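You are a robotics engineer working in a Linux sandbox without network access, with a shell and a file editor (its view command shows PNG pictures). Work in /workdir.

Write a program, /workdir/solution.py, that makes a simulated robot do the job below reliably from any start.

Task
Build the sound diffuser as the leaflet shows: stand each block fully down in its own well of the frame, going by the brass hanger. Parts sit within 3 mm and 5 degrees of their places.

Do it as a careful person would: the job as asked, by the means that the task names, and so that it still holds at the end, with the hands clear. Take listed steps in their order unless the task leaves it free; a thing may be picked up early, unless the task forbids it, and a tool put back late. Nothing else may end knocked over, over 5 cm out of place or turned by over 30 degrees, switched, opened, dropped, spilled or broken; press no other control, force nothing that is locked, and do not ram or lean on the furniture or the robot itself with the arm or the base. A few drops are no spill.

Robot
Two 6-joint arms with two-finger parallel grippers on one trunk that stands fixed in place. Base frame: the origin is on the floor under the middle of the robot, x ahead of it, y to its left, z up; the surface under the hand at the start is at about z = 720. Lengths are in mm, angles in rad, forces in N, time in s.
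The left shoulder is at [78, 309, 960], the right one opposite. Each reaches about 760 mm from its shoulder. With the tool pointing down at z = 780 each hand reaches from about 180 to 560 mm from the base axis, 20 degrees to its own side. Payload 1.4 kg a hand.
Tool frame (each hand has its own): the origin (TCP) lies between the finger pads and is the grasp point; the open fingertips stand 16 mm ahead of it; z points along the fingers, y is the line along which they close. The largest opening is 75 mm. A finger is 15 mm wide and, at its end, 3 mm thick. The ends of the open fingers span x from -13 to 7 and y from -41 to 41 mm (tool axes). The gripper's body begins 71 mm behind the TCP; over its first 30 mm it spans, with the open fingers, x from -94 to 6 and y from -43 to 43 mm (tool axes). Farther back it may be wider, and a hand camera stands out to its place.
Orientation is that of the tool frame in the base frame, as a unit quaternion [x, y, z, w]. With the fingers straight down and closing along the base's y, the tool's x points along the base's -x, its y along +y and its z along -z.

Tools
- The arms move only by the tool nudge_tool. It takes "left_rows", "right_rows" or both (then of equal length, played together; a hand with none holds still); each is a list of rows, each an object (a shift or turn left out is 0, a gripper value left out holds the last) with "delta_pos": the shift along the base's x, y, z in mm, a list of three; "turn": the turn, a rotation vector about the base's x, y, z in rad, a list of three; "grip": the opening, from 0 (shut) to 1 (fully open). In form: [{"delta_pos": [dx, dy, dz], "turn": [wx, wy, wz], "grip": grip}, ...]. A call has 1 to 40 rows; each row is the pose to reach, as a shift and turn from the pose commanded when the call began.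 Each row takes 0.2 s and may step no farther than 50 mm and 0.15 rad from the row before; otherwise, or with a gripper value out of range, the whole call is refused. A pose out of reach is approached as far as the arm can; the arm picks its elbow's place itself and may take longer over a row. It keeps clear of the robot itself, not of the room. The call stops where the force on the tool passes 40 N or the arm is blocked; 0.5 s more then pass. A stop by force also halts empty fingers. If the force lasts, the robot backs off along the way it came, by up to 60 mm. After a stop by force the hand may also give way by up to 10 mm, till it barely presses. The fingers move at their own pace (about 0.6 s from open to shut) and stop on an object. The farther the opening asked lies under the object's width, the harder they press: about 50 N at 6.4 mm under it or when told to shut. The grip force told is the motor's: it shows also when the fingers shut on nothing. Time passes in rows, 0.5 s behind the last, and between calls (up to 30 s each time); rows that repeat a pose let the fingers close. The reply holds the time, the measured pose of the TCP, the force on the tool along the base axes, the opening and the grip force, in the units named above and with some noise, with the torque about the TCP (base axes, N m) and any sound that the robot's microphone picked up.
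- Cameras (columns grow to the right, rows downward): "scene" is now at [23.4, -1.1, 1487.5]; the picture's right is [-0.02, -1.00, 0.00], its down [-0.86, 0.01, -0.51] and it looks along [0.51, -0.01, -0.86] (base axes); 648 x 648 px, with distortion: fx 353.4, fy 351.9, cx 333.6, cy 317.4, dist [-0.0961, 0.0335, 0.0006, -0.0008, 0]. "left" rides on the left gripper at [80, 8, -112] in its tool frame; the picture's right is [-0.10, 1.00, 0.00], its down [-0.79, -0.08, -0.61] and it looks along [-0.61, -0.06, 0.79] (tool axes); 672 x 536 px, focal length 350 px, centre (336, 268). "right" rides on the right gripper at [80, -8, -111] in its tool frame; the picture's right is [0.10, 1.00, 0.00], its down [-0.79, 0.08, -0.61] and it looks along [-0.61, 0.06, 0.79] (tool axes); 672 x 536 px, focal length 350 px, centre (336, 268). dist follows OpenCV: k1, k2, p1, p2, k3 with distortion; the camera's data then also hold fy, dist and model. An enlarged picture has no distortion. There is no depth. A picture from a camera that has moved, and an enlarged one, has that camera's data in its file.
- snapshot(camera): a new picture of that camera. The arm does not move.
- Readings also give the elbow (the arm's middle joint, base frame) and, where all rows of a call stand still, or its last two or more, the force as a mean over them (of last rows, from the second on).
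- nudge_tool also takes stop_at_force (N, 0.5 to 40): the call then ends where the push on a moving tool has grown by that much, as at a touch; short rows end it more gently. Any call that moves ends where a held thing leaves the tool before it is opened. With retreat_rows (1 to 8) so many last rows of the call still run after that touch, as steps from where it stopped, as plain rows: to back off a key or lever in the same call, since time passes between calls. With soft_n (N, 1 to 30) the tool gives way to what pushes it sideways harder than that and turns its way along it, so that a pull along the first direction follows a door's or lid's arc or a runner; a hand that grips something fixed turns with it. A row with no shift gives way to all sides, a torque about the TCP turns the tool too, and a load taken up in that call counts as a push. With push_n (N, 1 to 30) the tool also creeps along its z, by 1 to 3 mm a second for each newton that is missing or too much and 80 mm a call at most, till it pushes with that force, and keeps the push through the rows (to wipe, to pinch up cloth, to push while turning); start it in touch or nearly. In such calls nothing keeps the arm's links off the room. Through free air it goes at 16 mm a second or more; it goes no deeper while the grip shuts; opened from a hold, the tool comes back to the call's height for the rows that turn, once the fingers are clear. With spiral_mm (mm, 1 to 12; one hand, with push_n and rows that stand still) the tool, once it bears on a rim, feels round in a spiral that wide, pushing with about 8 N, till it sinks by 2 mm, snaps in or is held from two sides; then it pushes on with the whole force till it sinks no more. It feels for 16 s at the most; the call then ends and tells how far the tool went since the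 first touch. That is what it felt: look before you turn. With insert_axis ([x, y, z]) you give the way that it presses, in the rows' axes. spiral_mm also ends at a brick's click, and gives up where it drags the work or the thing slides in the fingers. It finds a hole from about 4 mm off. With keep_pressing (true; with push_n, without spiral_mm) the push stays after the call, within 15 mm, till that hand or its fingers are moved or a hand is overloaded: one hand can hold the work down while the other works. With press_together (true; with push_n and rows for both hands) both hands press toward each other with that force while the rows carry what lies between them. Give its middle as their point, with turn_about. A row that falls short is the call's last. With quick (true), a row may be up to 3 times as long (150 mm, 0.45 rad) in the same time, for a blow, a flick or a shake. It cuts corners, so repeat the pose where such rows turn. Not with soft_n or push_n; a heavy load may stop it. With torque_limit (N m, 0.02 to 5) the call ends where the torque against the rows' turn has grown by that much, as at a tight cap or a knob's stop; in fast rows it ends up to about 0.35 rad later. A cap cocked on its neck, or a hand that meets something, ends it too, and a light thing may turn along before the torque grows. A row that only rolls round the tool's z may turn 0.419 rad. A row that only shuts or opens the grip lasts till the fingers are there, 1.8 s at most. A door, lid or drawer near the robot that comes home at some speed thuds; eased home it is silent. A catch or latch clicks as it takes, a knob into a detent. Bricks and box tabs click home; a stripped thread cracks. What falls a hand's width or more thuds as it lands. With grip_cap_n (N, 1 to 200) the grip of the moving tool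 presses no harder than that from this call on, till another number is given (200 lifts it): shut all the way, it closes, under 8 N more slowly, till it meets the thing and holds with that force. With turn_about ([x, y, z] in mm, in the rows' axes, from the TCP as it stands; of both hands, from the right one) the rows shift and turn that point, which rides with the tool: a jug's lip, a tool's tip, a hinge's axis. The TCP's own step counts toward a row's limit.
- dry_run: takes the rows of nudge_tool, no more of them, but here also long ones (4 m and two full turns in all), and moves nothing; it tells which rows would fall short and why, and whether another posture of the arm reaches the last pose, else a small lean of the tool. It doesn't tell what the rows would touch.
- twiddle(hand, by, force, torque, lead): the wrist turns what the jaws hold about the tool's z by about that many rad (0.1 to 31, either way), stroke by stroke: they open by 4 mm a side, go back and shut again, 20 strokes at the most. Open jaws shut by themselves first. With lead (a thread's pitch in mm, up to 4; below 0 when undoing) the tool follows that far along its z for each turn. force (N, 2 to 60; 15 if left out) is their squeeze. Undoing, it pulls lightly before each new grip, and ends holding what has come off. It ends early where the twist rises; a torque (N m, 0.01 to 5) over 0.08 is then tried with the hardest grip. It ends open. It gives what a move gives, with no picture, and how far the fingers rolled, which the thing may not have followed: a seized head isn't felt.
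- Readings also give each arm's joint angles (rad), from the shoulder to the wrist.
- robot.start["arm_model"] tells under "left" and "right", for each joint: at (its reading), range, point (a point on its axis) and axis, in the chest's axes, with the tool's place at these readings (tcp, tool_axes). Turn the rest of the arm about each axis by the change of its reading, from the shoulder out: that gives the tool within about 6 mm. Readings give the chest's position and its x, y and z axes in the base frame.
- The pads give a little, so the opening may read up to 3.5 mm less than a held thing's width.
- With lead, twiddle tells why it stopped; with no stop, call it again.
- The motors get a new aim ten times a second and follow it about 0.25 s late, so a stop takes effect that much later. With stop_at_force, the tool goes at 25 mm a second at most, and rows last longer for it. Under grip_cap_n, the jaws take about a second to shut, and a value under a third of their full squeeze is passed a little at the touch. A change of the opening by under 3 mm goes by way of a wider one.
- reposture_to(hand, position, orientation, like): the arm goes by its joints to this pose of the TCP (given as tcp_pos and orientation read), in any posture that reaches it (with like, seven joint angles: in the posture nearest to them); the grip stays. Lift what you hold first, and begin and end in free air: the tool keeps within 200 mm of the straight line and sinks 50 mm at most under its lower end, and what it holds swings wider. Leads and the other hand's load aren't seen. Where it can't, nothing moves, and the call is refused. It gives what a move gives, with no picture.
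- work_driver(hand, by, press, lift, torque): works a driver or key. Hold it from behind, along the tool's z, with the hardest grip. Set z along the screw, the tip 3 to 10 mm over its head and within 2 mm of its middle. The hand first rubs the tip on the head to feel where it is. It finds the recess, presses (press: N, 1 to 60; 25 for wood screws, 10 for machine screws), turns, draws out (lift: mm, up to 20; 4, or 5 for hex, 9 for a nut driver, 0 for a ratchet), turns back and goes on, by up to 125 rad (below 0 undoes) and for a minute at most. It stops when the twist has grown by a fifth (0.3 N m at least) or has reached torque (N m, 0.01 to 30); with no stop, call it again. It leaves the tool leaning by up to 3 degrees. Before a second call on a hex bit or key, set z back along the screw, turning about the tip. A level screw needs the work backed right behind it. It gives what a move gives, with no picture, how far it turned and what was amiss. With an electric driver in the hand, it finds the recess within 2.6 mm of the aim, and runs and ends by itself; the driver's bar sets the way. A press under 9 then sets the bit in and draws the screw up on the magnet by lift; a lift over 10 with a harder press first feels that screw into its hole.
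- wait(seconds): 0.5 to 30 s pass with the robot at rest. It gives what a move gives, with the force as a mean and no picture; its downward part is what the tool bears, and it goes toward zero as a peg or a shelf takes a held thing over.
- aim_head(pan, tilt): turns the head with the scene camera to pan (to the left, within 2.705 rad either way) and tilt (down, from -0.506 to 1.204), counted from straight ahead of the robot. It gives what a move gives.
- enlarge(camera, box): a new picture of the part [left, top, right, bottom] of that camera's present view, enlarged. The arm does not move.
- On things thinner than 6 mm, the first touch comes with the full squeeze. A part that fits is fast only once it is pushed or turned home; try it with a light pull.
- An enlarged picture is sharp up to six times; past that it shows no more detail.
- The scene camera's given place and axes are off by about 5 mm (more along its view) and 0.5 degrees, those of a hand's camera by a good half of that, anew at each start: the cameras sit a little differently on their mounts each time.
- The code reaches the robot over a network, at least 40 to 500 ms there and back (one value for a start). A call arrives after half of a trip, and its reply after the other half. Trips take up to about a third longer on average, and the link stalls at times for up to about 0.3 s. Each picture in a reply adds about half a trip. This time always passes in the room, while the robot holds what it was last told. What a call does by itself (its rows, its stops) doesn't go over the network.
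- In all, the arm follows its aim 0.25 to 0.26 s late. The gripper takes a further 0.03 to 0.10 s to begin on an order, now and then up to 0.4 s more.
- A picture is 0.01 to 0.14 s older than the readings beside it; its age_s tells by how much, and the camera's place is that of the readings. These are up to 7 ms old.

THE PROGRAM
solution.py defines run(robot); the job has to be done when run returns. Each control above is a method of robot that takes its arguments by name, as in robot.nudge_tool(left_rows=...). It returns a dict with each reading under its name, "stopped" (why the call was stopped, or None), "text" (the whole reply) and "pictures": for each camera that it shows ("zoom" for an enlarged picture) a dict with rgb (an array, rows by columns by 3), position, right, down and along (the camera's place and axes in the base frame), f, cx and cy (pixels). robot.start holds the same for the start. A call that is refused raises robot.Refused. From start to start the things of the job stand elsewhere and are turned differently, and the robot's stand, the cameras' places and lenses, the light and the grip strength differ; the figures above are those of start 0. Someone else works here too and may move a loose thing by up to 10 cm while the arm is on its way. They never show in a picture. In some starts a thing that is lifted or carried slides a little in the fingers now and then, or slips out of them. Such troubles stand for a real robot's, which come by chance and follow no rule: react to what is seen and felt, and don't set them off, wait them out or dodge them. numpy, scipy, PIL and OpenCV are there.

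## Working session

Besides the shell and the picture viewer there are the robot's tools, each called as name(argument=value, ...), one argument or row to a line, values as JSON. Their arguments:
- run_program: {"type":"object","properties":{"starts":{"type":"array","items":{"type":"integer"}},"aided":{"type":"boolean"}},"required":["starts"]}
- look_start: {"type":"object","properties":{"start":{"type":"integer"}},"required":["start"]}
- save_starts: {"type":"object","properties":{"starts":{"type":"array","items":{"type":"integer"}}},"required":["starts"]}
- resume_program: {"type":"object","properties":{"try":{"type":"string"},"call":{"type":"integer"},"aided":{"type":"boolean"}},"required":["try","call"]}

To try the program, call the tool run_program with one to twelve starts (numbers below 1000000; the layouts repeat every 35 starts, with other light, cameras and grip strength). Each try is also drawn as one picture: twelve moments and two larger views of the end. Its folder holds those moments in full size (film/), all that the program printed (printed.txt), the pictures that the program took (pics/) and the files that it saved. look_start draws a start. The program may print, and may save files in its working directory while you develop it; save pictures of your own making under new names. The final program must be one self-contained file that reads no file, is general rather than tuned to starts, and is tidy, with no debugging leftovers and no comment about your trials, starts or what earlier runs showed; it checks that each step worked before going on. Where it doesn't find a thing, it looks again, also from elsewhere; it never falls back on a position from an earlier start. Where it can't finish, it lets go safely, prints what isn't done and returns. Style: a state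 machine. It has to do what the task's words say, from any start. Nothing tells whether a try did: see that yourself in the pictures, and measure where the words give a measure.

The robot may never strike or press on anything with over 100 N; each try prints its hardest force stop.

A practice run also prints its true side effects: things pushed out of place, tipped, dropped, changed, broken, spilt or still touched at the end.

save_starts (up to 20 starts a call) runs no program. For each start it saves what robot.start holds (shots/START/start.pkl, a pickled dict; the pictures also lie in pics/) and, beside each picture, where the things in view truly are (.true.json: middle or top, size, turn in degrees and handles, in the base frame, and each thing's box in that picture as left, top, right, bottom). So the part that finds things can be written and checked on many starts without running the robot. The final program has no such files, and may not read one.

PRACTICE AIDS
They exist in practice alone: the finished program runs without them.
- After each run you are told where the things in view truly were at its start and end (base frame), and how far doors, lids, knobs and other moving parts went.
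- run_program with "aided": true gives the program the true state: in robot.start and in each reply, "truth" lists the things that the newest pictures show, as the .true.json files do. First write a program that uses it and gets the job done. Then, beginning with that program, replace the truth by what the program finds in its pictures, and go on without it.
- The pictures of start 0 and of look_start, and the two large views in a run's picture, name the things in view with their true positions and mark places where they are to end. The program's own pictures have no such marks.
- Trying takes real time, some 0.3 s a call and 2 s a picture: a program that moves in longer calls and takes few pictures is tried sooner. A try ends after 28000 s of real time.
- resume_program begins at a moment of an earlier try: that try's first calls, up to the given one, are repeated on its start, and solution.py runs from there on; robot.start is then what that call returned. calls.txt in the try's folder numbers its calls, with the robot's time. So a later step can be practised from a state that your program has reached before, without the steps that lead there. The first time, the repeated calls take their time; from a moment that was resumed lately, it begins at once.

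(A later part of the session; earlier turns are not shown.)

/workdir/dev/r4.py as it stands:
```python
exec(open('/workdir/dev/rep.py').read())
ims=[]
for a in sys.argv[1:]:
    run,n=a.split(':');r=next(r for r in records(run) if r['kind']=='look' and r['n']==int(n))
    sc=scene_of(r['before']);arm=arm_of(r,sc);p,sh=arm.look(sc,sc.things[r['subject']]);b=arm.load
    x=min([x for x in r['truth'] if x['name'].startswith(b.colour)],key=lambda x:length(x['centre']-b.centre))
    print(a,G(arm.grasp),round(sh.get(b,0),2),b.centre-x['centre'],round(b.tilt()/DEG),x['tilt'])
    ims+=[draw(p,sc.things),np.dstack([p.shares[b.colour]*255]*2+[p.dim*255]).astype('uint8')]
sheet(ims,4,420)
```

```bash
cd /workdir && python3 dev/r4.py 015_start52:71 015_start52:74 011_start2:58 011_start3:61
```

```text
015_start52:71 [-1.4 -0.2  6.9 41.4] 0.73 [-13.23  -2.86   2.77] 13 1
015_start52:74 [-12.4   0.3  14.8  60.6] 0.71 [-7.95 -4.61 -2.78] 19 10
011_start2:58 [-5.2  0.9 27.9 15. ] 0.43 [  6.87  -0.73 -13.74] 0 11
011_start3:61 [ 2.8  0.3 32.4  7.2] 0.67 [ 9.7  -1.29 -2.73] 14 14
```

View /tmp/g.png

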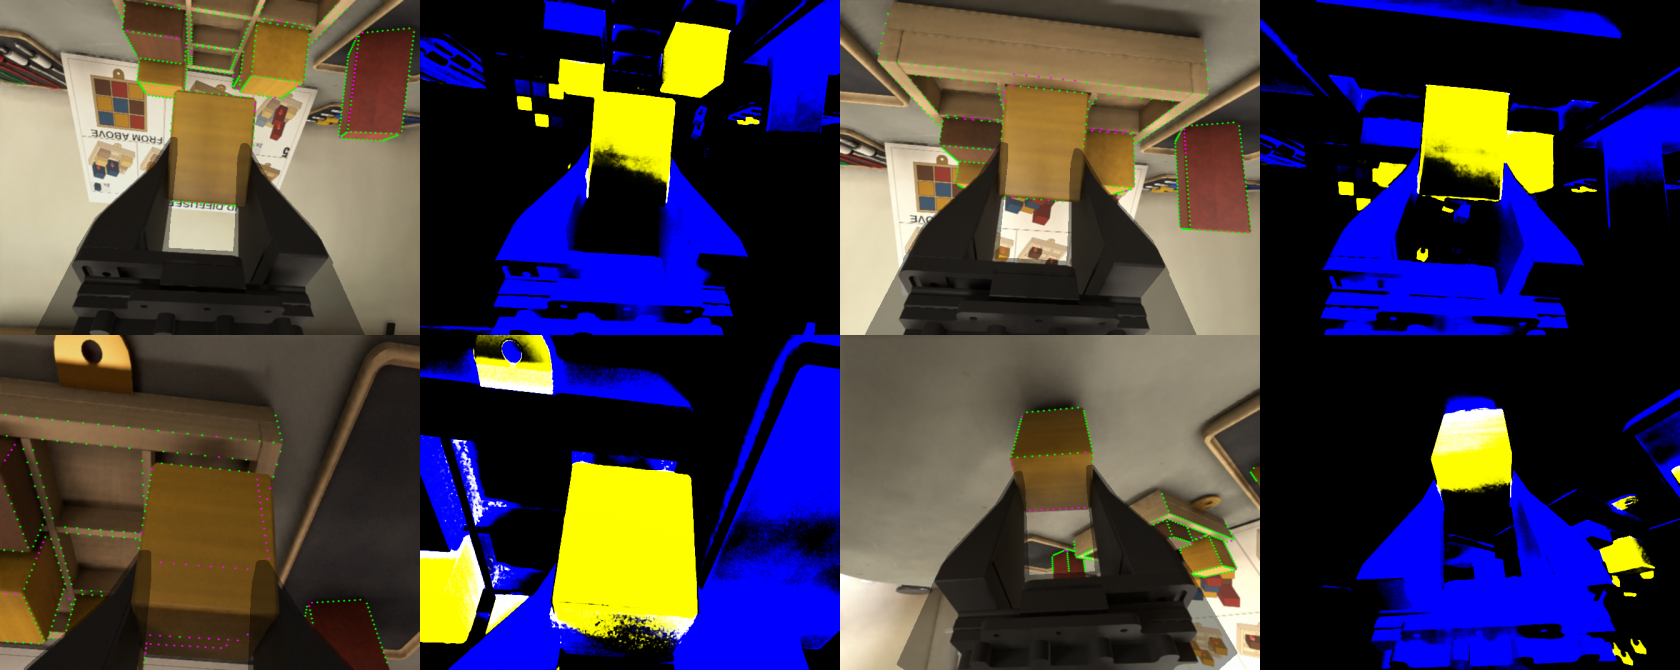

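```bash
cd /workdir && ls src dev runs | head -120 && wc src/* && cat src/a_base.py src/b_things.py src/c_vision.py
```

```text
dev:
armfit.pkl
both.sh
build.py
col0.py
debug.py
ed.py
ft.py
grip.py
ins.py
kin0.py
lg.sh
lib0.py
mem.py
mounts.pkl
mv.py
par.sh
r1.py
r2.py
r3.py
r4.py
raw.py
reach.py
rep.py
sab.py
sh.py
steps.pkl
sum.py
t1.py
t10.py
t11.py
t12.py
t13.py
t14.py
t2.py
t3.py
t4.py
t5.py
t6.py
t7.py
t8.py
t9.py
util.py
v1.py
v2.py
v3.py
x0.py
x1.py
x2.py

runs:
002_start0
003_start0
004_start0
005_start0
005_start1
005_start10
005_start13
005_start14
005_start17
005_start19
005_start2
005_start3
005_start4
005_start7
005_start9
006_start0
007_start0
007_start1
007_start3
008_start0
008_start3
009_start0
009_start1
010_start0
010_start1
011_start0
011_start1
011_start13
011_start14
011_start17
011_start18
011_start2
011_start3
011_start4
011_start5
011_start7
011_start9
012_start10
012_start11
012_start12
012_start13
012_start14
012_start15
012_start17
012_start18
012_start19
012_start5
012_start6
012_start8
013_start8
014_start8
015_start16
015_start35
015_start36
015_start37
015_start38
015_start39
015_start42
015_start43
015_start44
015_start46
015_start52
015_start53
016_start44

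src:
a_base.py
b_things.py
c_vision.py
   106    439   3188 src/a_base.py
   180   1038   8353 src/b_things.py
   313   1776  15603 src/c_vision.py
   157    983   7701 src/d_robot.py
   292   1743  15643 src/e_scene.py
   281   1540  14167 src/f_arm.py
   354   2319  18624 src/g_plan.py
   435   2173  21082 src/z_job.py
  2118  12011 104361 total
"""Builds the sound diffuser: stands nine blocks in the wells of the frame as the leaflet shows.

The head camera finds the frame, its hanger, the blocks and the leaflet's plan. The arms' readings are too
rough for the wells, so every grasp and every insertion is steered by fitting box models of the things to
the hand camera's pictures. A state machine (Job, at the end) runs the steps and checks each of them.

Lengths are in mm and angles in rad. A pose is a 4 x 4 matrix; a twist is (shift, turn) about the origin.
"""
import dataclasses
import enum
import itertools

import cv2
import numpy as np
from scipy.optimize import linear_sum_assignment
from scipy.spatial.transform import Rotation

DEG = np.pi / 180
X, Y, Z = np.eye(3)

TABLE_Z = 720.0
TRAY_FLOOR = 5.0
TRAY_RIM = 12.0
BLOCK_WIDTH = 45.0
BLOCK_CHAMFER = 2.0
BLOCK_HEIGHT = {"brown": 40.0, "yellow": 60.0, "blue": 80.0, "red": 100.0}  # in the order of the leaflet's steps
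BLOCK_COUNT = {"brown": 2, "yellow": 3, "blue": 2, "red": 2}
FRAME_WIDTH = 165.0
FRAME_HEIGHT = 36.0
WELL_PITCH = 50.4
WELL_WIDTH = 46.4
WELL_DEPTH = 18.0
WELLS = list(itertools.product((-1, 0, 1), repeat=2))


# ---------------------------------------------------------------- geometry

def pose(rotation=np.eye(3), position=(0, 0, 0)):
    matrix = np.eye(4)
    matrix[:3, :3] = rotation
    matrix[:3, 3] = position
    return matrix


def turned(vector):
    return Rotation.from_rotvec(vector).as_matrix()


def turn_of(rotation):
    return Rotation.from_matrix(rotation).as_rotvec()


def inverse(matrix):
    return pose(matrix[:3, :3].T, -matrix[:3, :3].T @ matrix[:3, 3])


def shifted(matrix, shift):
    return pose(matrix[:3, :3], matrix[:3, 3] + shift)


def to_world(matrix, points):
    return points @ matrix[:3, :3].T + matrix[:3, 3]


def at_each(matrices, points):
    """The points as placed by each of several poses."""
    return points @ np.swapaxes(matrices[:, :3, :3], 1, 2) + matrices[:, None, :3, 3]


def to_local(matrix, points):
    return (points - matrix[:3, 3]) @ matrix[:3, :3]


def length(vectors):
    return np.linalg.norm(vectors, axis=-1)


def unit(vectors):
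    return vectors / (length(vectors)[..., None] + 1e-12)


def difference(start, end):
    """The shift and the turn that lead from one pose to another."""
    return end[:3, 3] - start[:3, 3], turn_of(end[:3, :3] @ start[:3, :3].T)


def twists(centre, shifts=(), turns=()):
    """Twists, as columns, for the given shifts and for the given turns about centre."""
    columns = [np.r_[shift, 0, 0, 0] for shift in shifts] + [np.r_[np.cross(centre, turn), turn] for turn in turns]
    return np.array(columns, float).T


def motions(rows, centre):
    """The rigid motions for small twists (one a row), exact in their turn about centre."""
    result = np.tile(np.eye(4), (len(rows), 1, 1))
    result[:, :3, :3] = turned(rows[:, 3:])
    result[:, :3, 3] = rows[:, :3] + np.cross(rows[:, 3:], centre) + centre - result[:, :3, :3] @ centre
    return result


def grid(*axes):
    return np.array(list(itertools.product(*axes)), float)


def spaced(low, high, step):
    return np.linspace(low, high, max(2, int(round((high - low) / step)) + 1))


# ---------------------------------------------------------------- models of the things

# Kinds of points. A glancing one is on the contour of a face that is seen so flatly that it loses its colour.
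CONTOUR, GLANCING, CREASE, RIM, FACE = range(5)
GLANCE = 0.4
QUARTER_TURNS = [pose(turned(quarter * 90 * DEG * Z)) for quarter in range(4)]
STANDING = [turned(yaw * DEG * Z) for yaw in range(0, 90, 10)]
LYING = [turned(yaw * DEG * Z) @ turned(90 * DEG * Y) for yaw in range(0, 180, 10)]
TILTED = Rotation.random(400, random_state=0).as_matrix()
FLAT_STANCES, ALL_STANCES = (STANDING, LYING), (STANDING, LYING, TILTED)
# Points of the hanger around its hole, in the frame's axes.
HANGER = np.array([(-FRAME_WIDTH / 2 - 13 + x, y, 2 - FRAME_HEIGHT / 2)
                   for x, y in grid(spaced(-12, 9, 3), spaced(-12, 12, 3)) if 6 < np.hypot(x, y) < 13])


class Outline:
    """Sample points of a thing as one camera sees it, each with its kind and its outward direction."""

    def __init__(self, points, outward, kinds):
        self.points, self.outward, self.kinds = points, outward, kinds

    def __len__(self):
        return len(self.kinds)

    def __getitem__(self, which):
        return Outline(self.points[which], self.outward[which], self.kinds[which])

    def __add__(self, other):
        return Outline(np.r_[self.points, other.points], np.r_[self.outward, other.outward],
                       np.r_[self.kinds, other.kinds])


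class Box:
    """A solid box, as an obstacle and as something that hides other things."""

    def __init__(self, place, size):
        self.pose = place
        self.half = np.array(size, float) / 2

    @property
    def centre(self):
        return self.pose[:3, 3]

    def corners(self):
        return to_world(self.pose, grid((-1, 1), (-1, 1), (-1, 1)) * self.half)

    def surface(self, step):
        points = grid(*(spaced(-half, half, step) for half in self.half))
        return to_world(self.pose, points[np.isclose(np.abs(points), self.half).any(axis=1)])

    def top(self):
        return self.centre[2] + np.abs(self.pose[2, :3]) @ self.half

    def bottom(self):
        return 2 * self.centre[2] - self.top()

    def distance(self, points):
        """Signed distance of the points from the box."""
        beyond = np.abs(to_local(self.pose, points)) - self.half
        return length(np.maximum(beyond, 0)) + np.minimum(beyond.max(axis=-1), 0)

    def hides(self, eye, points, margin=0.0):
        origin = to_local(self.pose, eye)
        rays = to_local(self.pose, points) - origin + 1e-9
        first, second = (-self.half - margin - origin) / rays, (self.half + margin - origin) / rays
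        entry, leave = np.minimum(first, second).max(axis=-1), np.maximum(first, second).min(axis=-1)
        return (entry < leave) & (entry < 1) & (leave > 0)


WORK_AREA = Box(pose(position=(470, 0, TABLE_Z)), (620, 1400, 400))
TABLE_WITH_TRAYS = Box(WORK_AREA.pose, (900, 1600, 2 * TRAY_RIM))
TRUNK_FRONT = 165.0
TRUNK = Box(pose(position=(0, 0, 950)), (2 * TRUNK_FRONT, 900, 500))


class Thing(Box):
    """A box of one colour whose edges can be matched to pictures."""

    def __init__(self, colour, place, size, chamfer, step):
        super().__init__(place, size)
        self.colour, self.chamfer = colour, chamfer
        axes, edges, faces = np.eye(3), [], []
        for along, a, b in ((0, 1, 2), (1, 2, 0), (2, 0, 1)):
            for sign_a, sign_b, at in grid((-1, 1), (-1, 1), spaced(4 - self.half[along], self.half[along] - 4, step)):
                first, second = sign_a * axes[a], sign_b * axes[b]
                edges.append(((first + second) * (self.half - chamfer) + at * axes[along], first, second))
            inner = [spaced(7 - self.half[k], self.half[k] - 7, 3.5 * step) for k in (a, b)]
            for sign, u, v in grid((-1, 1), *inner):
                faces.append((sign * axes[along] * self.half + u * axes[a] + v * axes[b], sign * axes[along]))
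        self.edges, self.faces = np.swapaxes(edges, 0, 1), np.swapaxes(faces, 0, 1)

    def local_outline(self, eye):
        core, first, second = self.edges
        view = unit(eye - core - self.chamfer * (first + second))
        facing = np.array([(view * first).sum(axis=1), (view * second).sum(axis=1)])
        outward = unit(np.cross(np.cross(first, second), view))
        outward *= np.where((outward * (first + second)).sum(axis=1) < 0, -1, 1)[:, None]
        contour = (facing[0] > 0) != (facing[1] > 0)
        outer = np.where(((outward * (first - second)).sum(axis=1) > 0)[:, None], first, second)
        points = core + self.chamfer * np.where(contour[:, None], outer, (first + second) / 2)
        kinds = np.where(contour, np.where(facing.max(axis=0) < GLANCE, GLANCING, CONTOUR), CREASE)
        edges = Outline(points, outward, kinds)[contour | (facing.min(axis=0) > 0.12)]
        points, normals = self.faces
        faces = Outline(points, normals, np.full(len(points), FACE))
        return edges + faces[(unit(eye - points) * normals).sum(axis=1) > GLANCE]

    def outline(self, eye):
        local = self.local_outline(to_local(self.pose, eye))
        return Outline(to_world(self.pose, local.points), local.outward @ self.pose[:3, :3].T, local.kinds)

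    def freedom(self, shift, turn, lift=0.0, tilt=0.0):
        """How far the thing may be off its pose: along the table, about the vertical, in height, in tilt."""
        return twists(self.centre, (shift * X, shift * Y, lift * Z), (tilt * X, tilt * Y, turn * Z))


class Block(Thing):
    """A block; its z runs along its height. well is the well that it stands fully down in, if any."""

    def __init__(self, colour, place):
        super().__init__(colour, place, (BLOCK_WIDTH, BLOCK_WIDTH, BLOCK_HEIGHT[colour]), BLOCK_CHAMFER, 4.0)
        self.well, self.held = None, False
        self.doubtful = False  # whether its pose calls for a closer look

    def tilt(self):
        return np.arccos(min(1.0, abs(self.pose[2, 2])))

    def foot(self):
        """The middle of its lower end."""
        return self.centre - np.sign(self.pose[2, 2]) * self.half[2] * self.pose[:3, 2]

    def is_flat(self):
        return np.abs(self.pose[2, :3]).max() > np.cos(2 * DEG)

    def stands_on_table(self):
        return self.tilt() < 2 * DEG and self.bottom() < TABLE_Z + 10

    def leeway(self):
        """How far the block may be off its pose, as it stands."""
        if self.well:
            return self.freedom(0.4, 0.7 * DEG)
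        if self.stands_on_table():
            return self.freedom(2.0, 2 * DEG, 2.0)
        return self.freedom(4.0, 4 * DEG, 5.0, 4 * DEG)


class Frame(Thing):
    """The frame; once the hanger is known, its x points away from the hanger."""

    def __init__(self, place):
        super().__init__("wood", place, (FRAME_WIDTH, FRAME_WIDTH, FRAME_HEIGHT), 0.6, 6.0)
        rims = []
        for well, inward, at in itertools.product(WELLS, (X, Y, -X, -Y), spaced(-18, 18, 6)):
            middle = np.array([*well, 0]) * WELL_PITCH + self.half[2] * Z
            rims.append((middle - inward * WELL_WIDTH / 2 + at * np.cross(Z, inward), inward))
        self.rims = np.swapaxes(rims, 0, 1)

    def local_outline(self, eye):
        points, inward = self.rims
        outward = unit(np.cross(np.cross(Z, inward), eye - points))
        outward *= np.sign((outward * inward).sum(axis=1))[:, None]
        box = super().local_outline(eye)
        above_shadow = box.points[:, 2] > 8 - self.half[2]
        return box[above_shadow] + Outline(points, outward, np.full(len(points), RIM))

    def mouth(self, well):
        """The pose of the middle of a well's opening."""
        return self.pose @ pose(position=np.array([*well, 0]) * WELL_PITCH + self.half[2] * Z)

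    def seat(self, well, colour):
        """The pose of a block that stands fully down in a well."""
        return self.mouth(well) @ pose(position=(BLOCK_HEIGHT[colour] / 2 - WELL_DEPTH) * Z)

    def well_of(self, block):
        """The well that a block stands fully down in, if any."""
        foot = to_local(self.pose, block.foot())
        well = tuple(int(index) for index in np.round(foot[:2] / WELL_PITCH))
        off = foot - (*(WELL_PITCH * np.array(well)), self.half[2] - WELL_DEPTH)
        return well if well in WELLS and np.abs(off).max() < 2.5 and block.tilt() < 3.5 * DEG else None


# ---------------------------------------------------------------- pictures

# Each material's colours from lit to shaded, as (log red/green, log blue/green) against the grey table.
HUES = {
    "brown": ((0.21, -0.09), (0.44, -0.38)),
    "yellow": ((0.21, -0.64), (0.36, -1.80)),
    "blue": ((-0.20, 0.27), (-0.55, 0.46)),
    "red": ((0.55, -0.04), (1.05, -0.38)),
    "wood": ((0.08, -0.14), (0.26, -0.46)),
    "cloth": ((0.51, -0.58), (0.75, -1.05)),
    "grey": ((0.00, 0.00), (0.02, 0.11)),
}


def blurred(image, sigma):
    return cv2.GaussianBlur(image, (0, 0), sigma)


def sample(image, pixels):
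    """Interpolated values of an image at an array of (column, row)."""
    if not pixels.size:
        return np.zeros(pixels.shape[:-1] + image.shape[2:], np.float32)
    flat = pixels.reshape(len(pixels), -1, 2).astype(np.float32)
    values = cv2.remap(image, flat, None, cv2.INTER_LINEAR, borderMode=cv2.BORDER_CONSTANT)
    return values.reshape(pixels.shape[:-1] + image.shape[2:])


class Picture:
    """An undistorted picture with its camera's pose and each pixel's share in every material."""

    def __init__(self, data, table=None):
        self.rgb = blurred(np.asarray(data["rgb"], np.float32), 0.6)
        self.pose = camera_pose(data)
        self.focal = float(data["f"])
        self.middle = np.array([data["cx"], data["cy"]]) - 0.5
        self.size = np.array(self.rgb.shape[1::-1])
        self.clear = data.get("clear", np.ones(self.rgb.shape[:2], np.float32))  # 0 where the room isn't seen
        logs = np.log(blurred(self.rgb, 0.7) + 3)
        self.chroma = logs[..., ::2] - logs[..., 1:2]
        self.table = cast, brightness = table or self.find_table()
        self.chroma -= cast
        self.dim = np.clip(5 - 10 * self.rgb[..., 1] / brightness, 0, 1)  # 1 where it is too dark to trust a colour
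        self.shares = self.classify()
        self.smoothed = {}

    @property
    def centre(self):
        return self.pose[:3, 3]

    def find_table(self):
        """The colour cast and the brightness of the most common nearly grey surface, which is the table."""
        usable = (self.rgb[..., 1] > 55) & (self.rgb.max(axis=2) < 240)
        chroma, light = self.chroma[usable][::7], self.rgb[usable][::7, 1]
        cast, brightness = np.array([0.05, -0.12], np.float32), 130.0
        for radius in (0.25, 0.15, 0.1, 0.07, 0.07):
            near = length(chroma - cast) < radius
            if near.any():
                cast, brightness = np.median(chroma[near], axis=0), np.median(light[near])
        return cast, brightness

    def classify(self):
        weights = np.array([np.exp(-np.minimum(hue_misfit(self.chroma, name), 2) / 0.025) for name in HUES])
        weights /= weights.sum(axis=0)
        return dict(zip(HUES, weights))

    def project(self, points):
        local = to_local(self.pose, points)
        return local[..., :2] / np.maximum(local[..., 2:], 1.0) * self.focal + self.middle

    def on_plane(self, pixels, height):
        """The points at a height that the pixels show."""
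        flat = (np.asarray(pixels, float) - self.middle) / self.focal
        rays = np.concatenate([flat, np.ones_like(flat[..., :1])], axis=-1) @ self.pose[:3, :3].T
        return self.centre + rays * (height - self.centre[2]) / rays[..., 2:]

    def scale(self, points):
        """Pixels to the millimetre at the points."""
        return self.focal / np.maximum(to_local(self.pose, points)[..., 2], 30.0)

    def margin(self, points):
        """How many pixels inside the picture's border the points lie."""
        pixels = self.project(points)
        inside = np.minimum(pixels, self.size - 1 - pixels).min(axis=-1)
        return np.where(to_local(self.pose, points)[..., 2] > 30, inside, -np.inf)

    def normals(self, outline):
        along = np.cross(outline.outward, unit(outline.points - self.centre))
        pixels = self.project(outline.points)
        normals = unit(self.project(outline.points + along) - pixels)[:, ::-1] * (1, -1)
        return normals * np.sign(((self.project(outline.points + outline.outward) - pixels) * normals).sum(1))[:, None]

    def cover(self, hulls, grow=0):
        """The mask of the pixels that some convex shapes cover, each given by its corners."""
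        mask = np.zeros(self.clear.shape, np.uint8)
        for corners in hulls:
            corners = corners[to_local(self.pose, corners)[:, 2] > 10]
            if len(corners) > 2:
                cv2.fillConvexPoly(mask, cv2.convexHull(self.project(corners).round().astype(np.int32)), 1)
        return cv2.dilate(mask, disc(grow)) > 0

    def block_out(self, hulls, grow):
        self.clear[self.cover(hulls, grow)] = 0
        self.smoothed = {}

    def layers(self, colour, sigma):
        """Blurred maps of where a colour is seen, of where something else is seen, and of the brightness."""
        if (colour, sigma) not in self.smoothed:
            if len(self.smoothed) > 4:
                del self.smoothed[next(iter(self.smoothed))]
            maps = self.shares[colour] * self.clear, (1 - self.shares[colour]) * self.clear, self.rgb.sum(axis=2)
            self.smoothed[colour, sigma] = [blurred(layer, sigma) for layer in maps[:2]] + [blurred(maps[2], sigma / 2)]
        return self.smoothed[colour, sigma]


def camera_pose(data):
    axes = Rotation.from_matrix(np.array([data["right"], data["down"], data["along"]]).T)
    return pose(axes.as_matrix(), data["position"])


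def hue_misfit(chroma, name):
    start, end = np.array(HUES[name], np.float32)
    offset, span = chroma - start, end - start
    offset = offset - np.clip(offset @ span / (span @ span), 0, 1)[..., None] * span
    return np.hypot(offset[..., 0], offset[..., 1])


def disc(radius):
    return cv2.getStructuringElement(cv2.MORPH_ELLIPSE, (2 * int(radius) + 1,) * 2)


# ---------------------------------------------------------------- matching models to pictures

def unhidden(picture, thing, things):
    """The part of a thing's outline that none of the other things hides."""
    outline = thing.outline(picture.centre)
    for other in things:
        if other is not thing:
            outline = outline[~other.hides(picture.centre, outline.points, 0.6)]
    return outline


def in_view(picture, thing, things):
    """The part of a thing's outline that the picture can show."""
    outline = unhidden(picture, thing, things)
    outline = outline[picture.margin(outline.points) > 5]
    if len(outline):
        outline = outline[sample(picture.clear, picture.project(outline.points)) > 0.99]
    return outline


def match(picture, colour, outline, moves, sigma):
    """For each rigid move of an outline, how many of its points agree with the picture's colours."""
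    inside, outside, light = picture.layers(colour, sigma)
    pixels = picture.project(at_each(moves, outline.points))
    normals = picture.normals(outline) * (1.0 + 1.2 * sigma)
    total = np.zeros(len(moves))
    for kind in np.unique(outline.kinds):
        at, step = pixels[:, outline.kinds == kind], normals[outline.kinds == kind]
        if kind == FACE:
            scores = 0.6 * sample(inside, at) - 0.3 * sample(outside, at)
        elif kind == CONTOUR:
            scores = sample(inside, at - step) * sample(outside, at + step)
        else:
            drop = sample(light, at - step / 2) - sample(light, at + step / 2)
            scores = 0.6 * np.clip((drop if kind == RIM else np.abs(drop)) / 50, -0.5, 1)
            if kind == GLANCING:
                scores = np.maximum(scores, sample(inside, at - step)) * sample(outside, at + step)
            else:
                scores *= sample(inside, at)
        total += scores.sum(axis=1)
    return total


def find_edges(picture, colour, outline, reach):
    """Looks across each point of an outline for its edge: gives the offsets in pixels and the strengths."""
    step = 0.5
    pixels, normals = picture.project(outline.points), picture.normals(outline)
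    offsets = np.arange(-reach - 3, reach + 3 + step, step)
    line = pixels[:, None] + offsets[:, None] * normals[:, None]
    side = (normals[:, ::-1] * (1.2, -1.2))[:, None]
    rgb = (sample(picture.rgb, line - side) + sample(picture.rgb, line) + sample(picture.rgb, line + side)) / 3
    share, clear = sample(picture.shares[colour], line), sample(picture.clear, line)
    drop = np.roll(rgb, 2, axis=1) - np.roll(rgb, -2, axis=1)
    kinds = outline.kinds[:, None]
    slope = np.where(kinds == RIM, np.maximum(drop.sum(axis=2), 0) / 3 ** 0.5, length(drop))
    may_be = np.maximum(share, 0.5 * np.maximum(sample(picture.dim, line), kinds != CONTOUR))
    before, after = np.roll(may_be, 5, axis=1), np.roll(share, -5, axis=1)
    either = np.maximum(np.roll(share, 3, axis=1), after)
    fitting = np.select([kinds == RIM, kinds == CREASE], [either, either * before * np.roll(may_be, -5, axis=1)],
                        before * (1 - 0.7 * after))
    peak = (slope >= np.roll(slope, 1, axis=1)) & (slope > np.roll(slope, -1, axis=1)) & (np.abs(offsets) <= reach)
    strength = peak * fitting * (clear > 0.99) * slope ** 2 / (slope ** 2 + np.where(kinds == RIM, 20, 10) ** 2)
    best = (strength * slope ** 0.25 * np.exp(-0.5 * (offsets / reach) ** 2)).argmax(axis=1)
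    rows = np.arange(len(best))
    low, top, high = (slope[rows, best + k] for k in (-1, 0, 1))
    fine = np.clip(0.5 * (high - low) / np.maximum(2 * top - low - high, 1e-6), -1, 1)
    return offsets[best] + step * fine, strength[rows, best]


class Evidence:
    """How well a picture bears a thing out.

    Of the count of edge points in view, hits are found and misses are not, though there is light to see them.
    share, from 0 to 1, sums up the edges and the colour of the faces.
    """

    def __init__(self, picture, thing, things):
        outline = in_view(picture, thing, things)
        edge, face = outline[outline.kinds != FACE], picture.project(outline.points[outline.kinds == FACE])
        self.count, self.hits, self.misses, self.share, self.merit = len(edge), 0, 0, 0.0, 0.0
        if not self.count:
            return
        allowed = 1.0 + np.where(edge.kinds == CREASE, 1.4, 0.5) * picture.scale(edge.points)
        offsets, strength = find_edges(picture, thing.colour, edge, max(3, round(allowed.max())))
        found = (strength > 0.12) & (np.abs(offsets) < allowed)
        both_sides = picture.project(edge.points)[:, None] + picture.normals(edge)[:, None] * [[-2], [2]]
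        self.hits = found.sum()
        self.misses = (~found & (sample(picture.dim, both_sides).min(axis=1) < 0.5)).sum()
        self.merit = (found * np.minimum(2.5 * strength, 1)).sum() - self.misses
        right = sample(picture.shares[thing.colour], face) > 0.3
        wrong = ~right * (1 - 0.85 * sample(picture.dim, face))
        self.share = self.hits / np.mean([self.count, self.hits + self.misses])
        self.share *= (right.sum() + 2) / (right.sum() + wrong.sum() + 2)


class Fit:
    """Adjusts the poses of things and cameras until the things' edges lie on those in the pictures.

    freedoms lists pairs of bodies (things or pictures) and twists: each twist moves those bodies together
    and is one standard deviation of what is believed beforehand.
    """

    def __init__(self, pictures, things, freedoms):
        self.pictures, self.things = pictures, things
        count = sum(columns.shape[1] for _, columns in freedoms)
        self.basis = {body: np.zeros((6, count)) for body in (*pictures, *things)}
        first = 0
        for bodies, columns in freedoms:
            for body in bodies:
                self.basis[body][:, first:first + columns.shape[1]] = columns
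            first += columns.shape[1]
        self.start = {body: body.pose for body in self.basis}
        self.state = np.zeros(count)
        self.covariance = np.eye(count)

    def set(self, state):
        self.state = state
        for body, start in self.start.items():
            body.pose = motions((self.basis[body] @ state)[None], start[:3, 3])[0] @ start

    def reset(self):
        self.set(np.zeros_like(self.state))

    def search(self, things, widen=1.0):
        """Finds the rough alignment of some things with the pictures, by a shrinking random search."""
        random = np.random.default_rng(0)
        parts, spread = [], []
        for picture, thing in itertools.product(self.pictures, things):
            outline = unhidden(picture, thing, self.things)
            outline = outline[picture.margin(outline.points) > -40][::2]
            if len(outline) > 3:
                basis = self.basis[thing] - self.basis[picture]
                parts.append((picture, thing, outline, basis))
                spread.extend(length(self.jacobian(picture, outline) @ basis))
        if not parts:
            return
        reach = widen * np.median(spread)
        steps = widen * random.normal(size=(1500, len(self.state)))
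        steps[0] = 0
        for share in (0.4, 0.3, 0.2, 0.14, 0.1, 0.07, 0.04, 0.02):
            sigma = int(np.clip(round(share * reach), 2, 12))
            scores = -0.25 * (((self.state + steps) / widen) ** 2).sum(axis=1)
            for picture, thing, outline, basis in parts:
                scores += match(picture, thing.colour, outline, motions(steps @ basis.T, picture.centre), sigma)
            best = steps[np.argsort(-scores)[:25]]
            first, second = best[random.integers(len(best), size=(2, 400))]
            noise = 0.7 * share * widen * random.normal(size=first.shape)
            steps = np.r_[best, first + random.uniform(-0.3, 0.7, (400, 1)) * (second - first) + noise]
        self.set(self.state + best[0])

    @staticmethod
    def jacobian(picture, outline):
        """Pixels across the edge for each part of a twist."""
        local, normals = to_local(picture.pose, outline.points), picture.normals(outline)
        rows = np.c_[normals, -(normals * local[:, :2]).sum(axis=1) / local[:, 2]] * picture.focal / local[:, 2:]
        rows = rows @ picture.pose[:3, :3].T
        return np.c_[rows, np.cross(outline.points, rows)]

    def refine(self, reaches=(6, 4, 3, 2), things=None):
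        """Least squares on the edges found within a shrinking reach, in pixels."""
        for reach in reaches:
            found = []
            for picture, thing in itertools.product(self.pictures, things or self.things):
                outline = in_view(picture, thing, self.things)
                outline = outline[outline.kinds != FACE]
                if len(outline):
                    offsets, strength = find_edges(picture, thing.colour, outline, reach)
                    noise = 0.5 + np.where(outline.kinds == CREASE, 1.2, 0.12) * picture.scale(outline.points)
                    rows = self.jacobian(picture, outline) @ (self.basis[thing] - self.basis[picture])
                    found.append((rows, offsets, noise, strength * (strength > 0.1)))
            if not found:
                return
            rows, offsets, noise, strength = (np.concatenate(part) for part in zip(*found))
            step = np.zeros(len(self.state))
            for slack in (0.6, 0.4, 0.25, 0.15, 0.15):
                outlying = (offsets - rows @ step) / (noise + slack * reach)
                weights = strength / (2 * noise) ** 2 / (1 + outlying ** 2) ** 2
                information = rows.T @ (rows * weights[:, None]) + np.eye(len(step))
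                step = np.linalg.solve(information, rows.T @ (weights * offsets) - self.state)
            self.covariance = np.linalg.inv(information)
            self.set(self.state + step)
```

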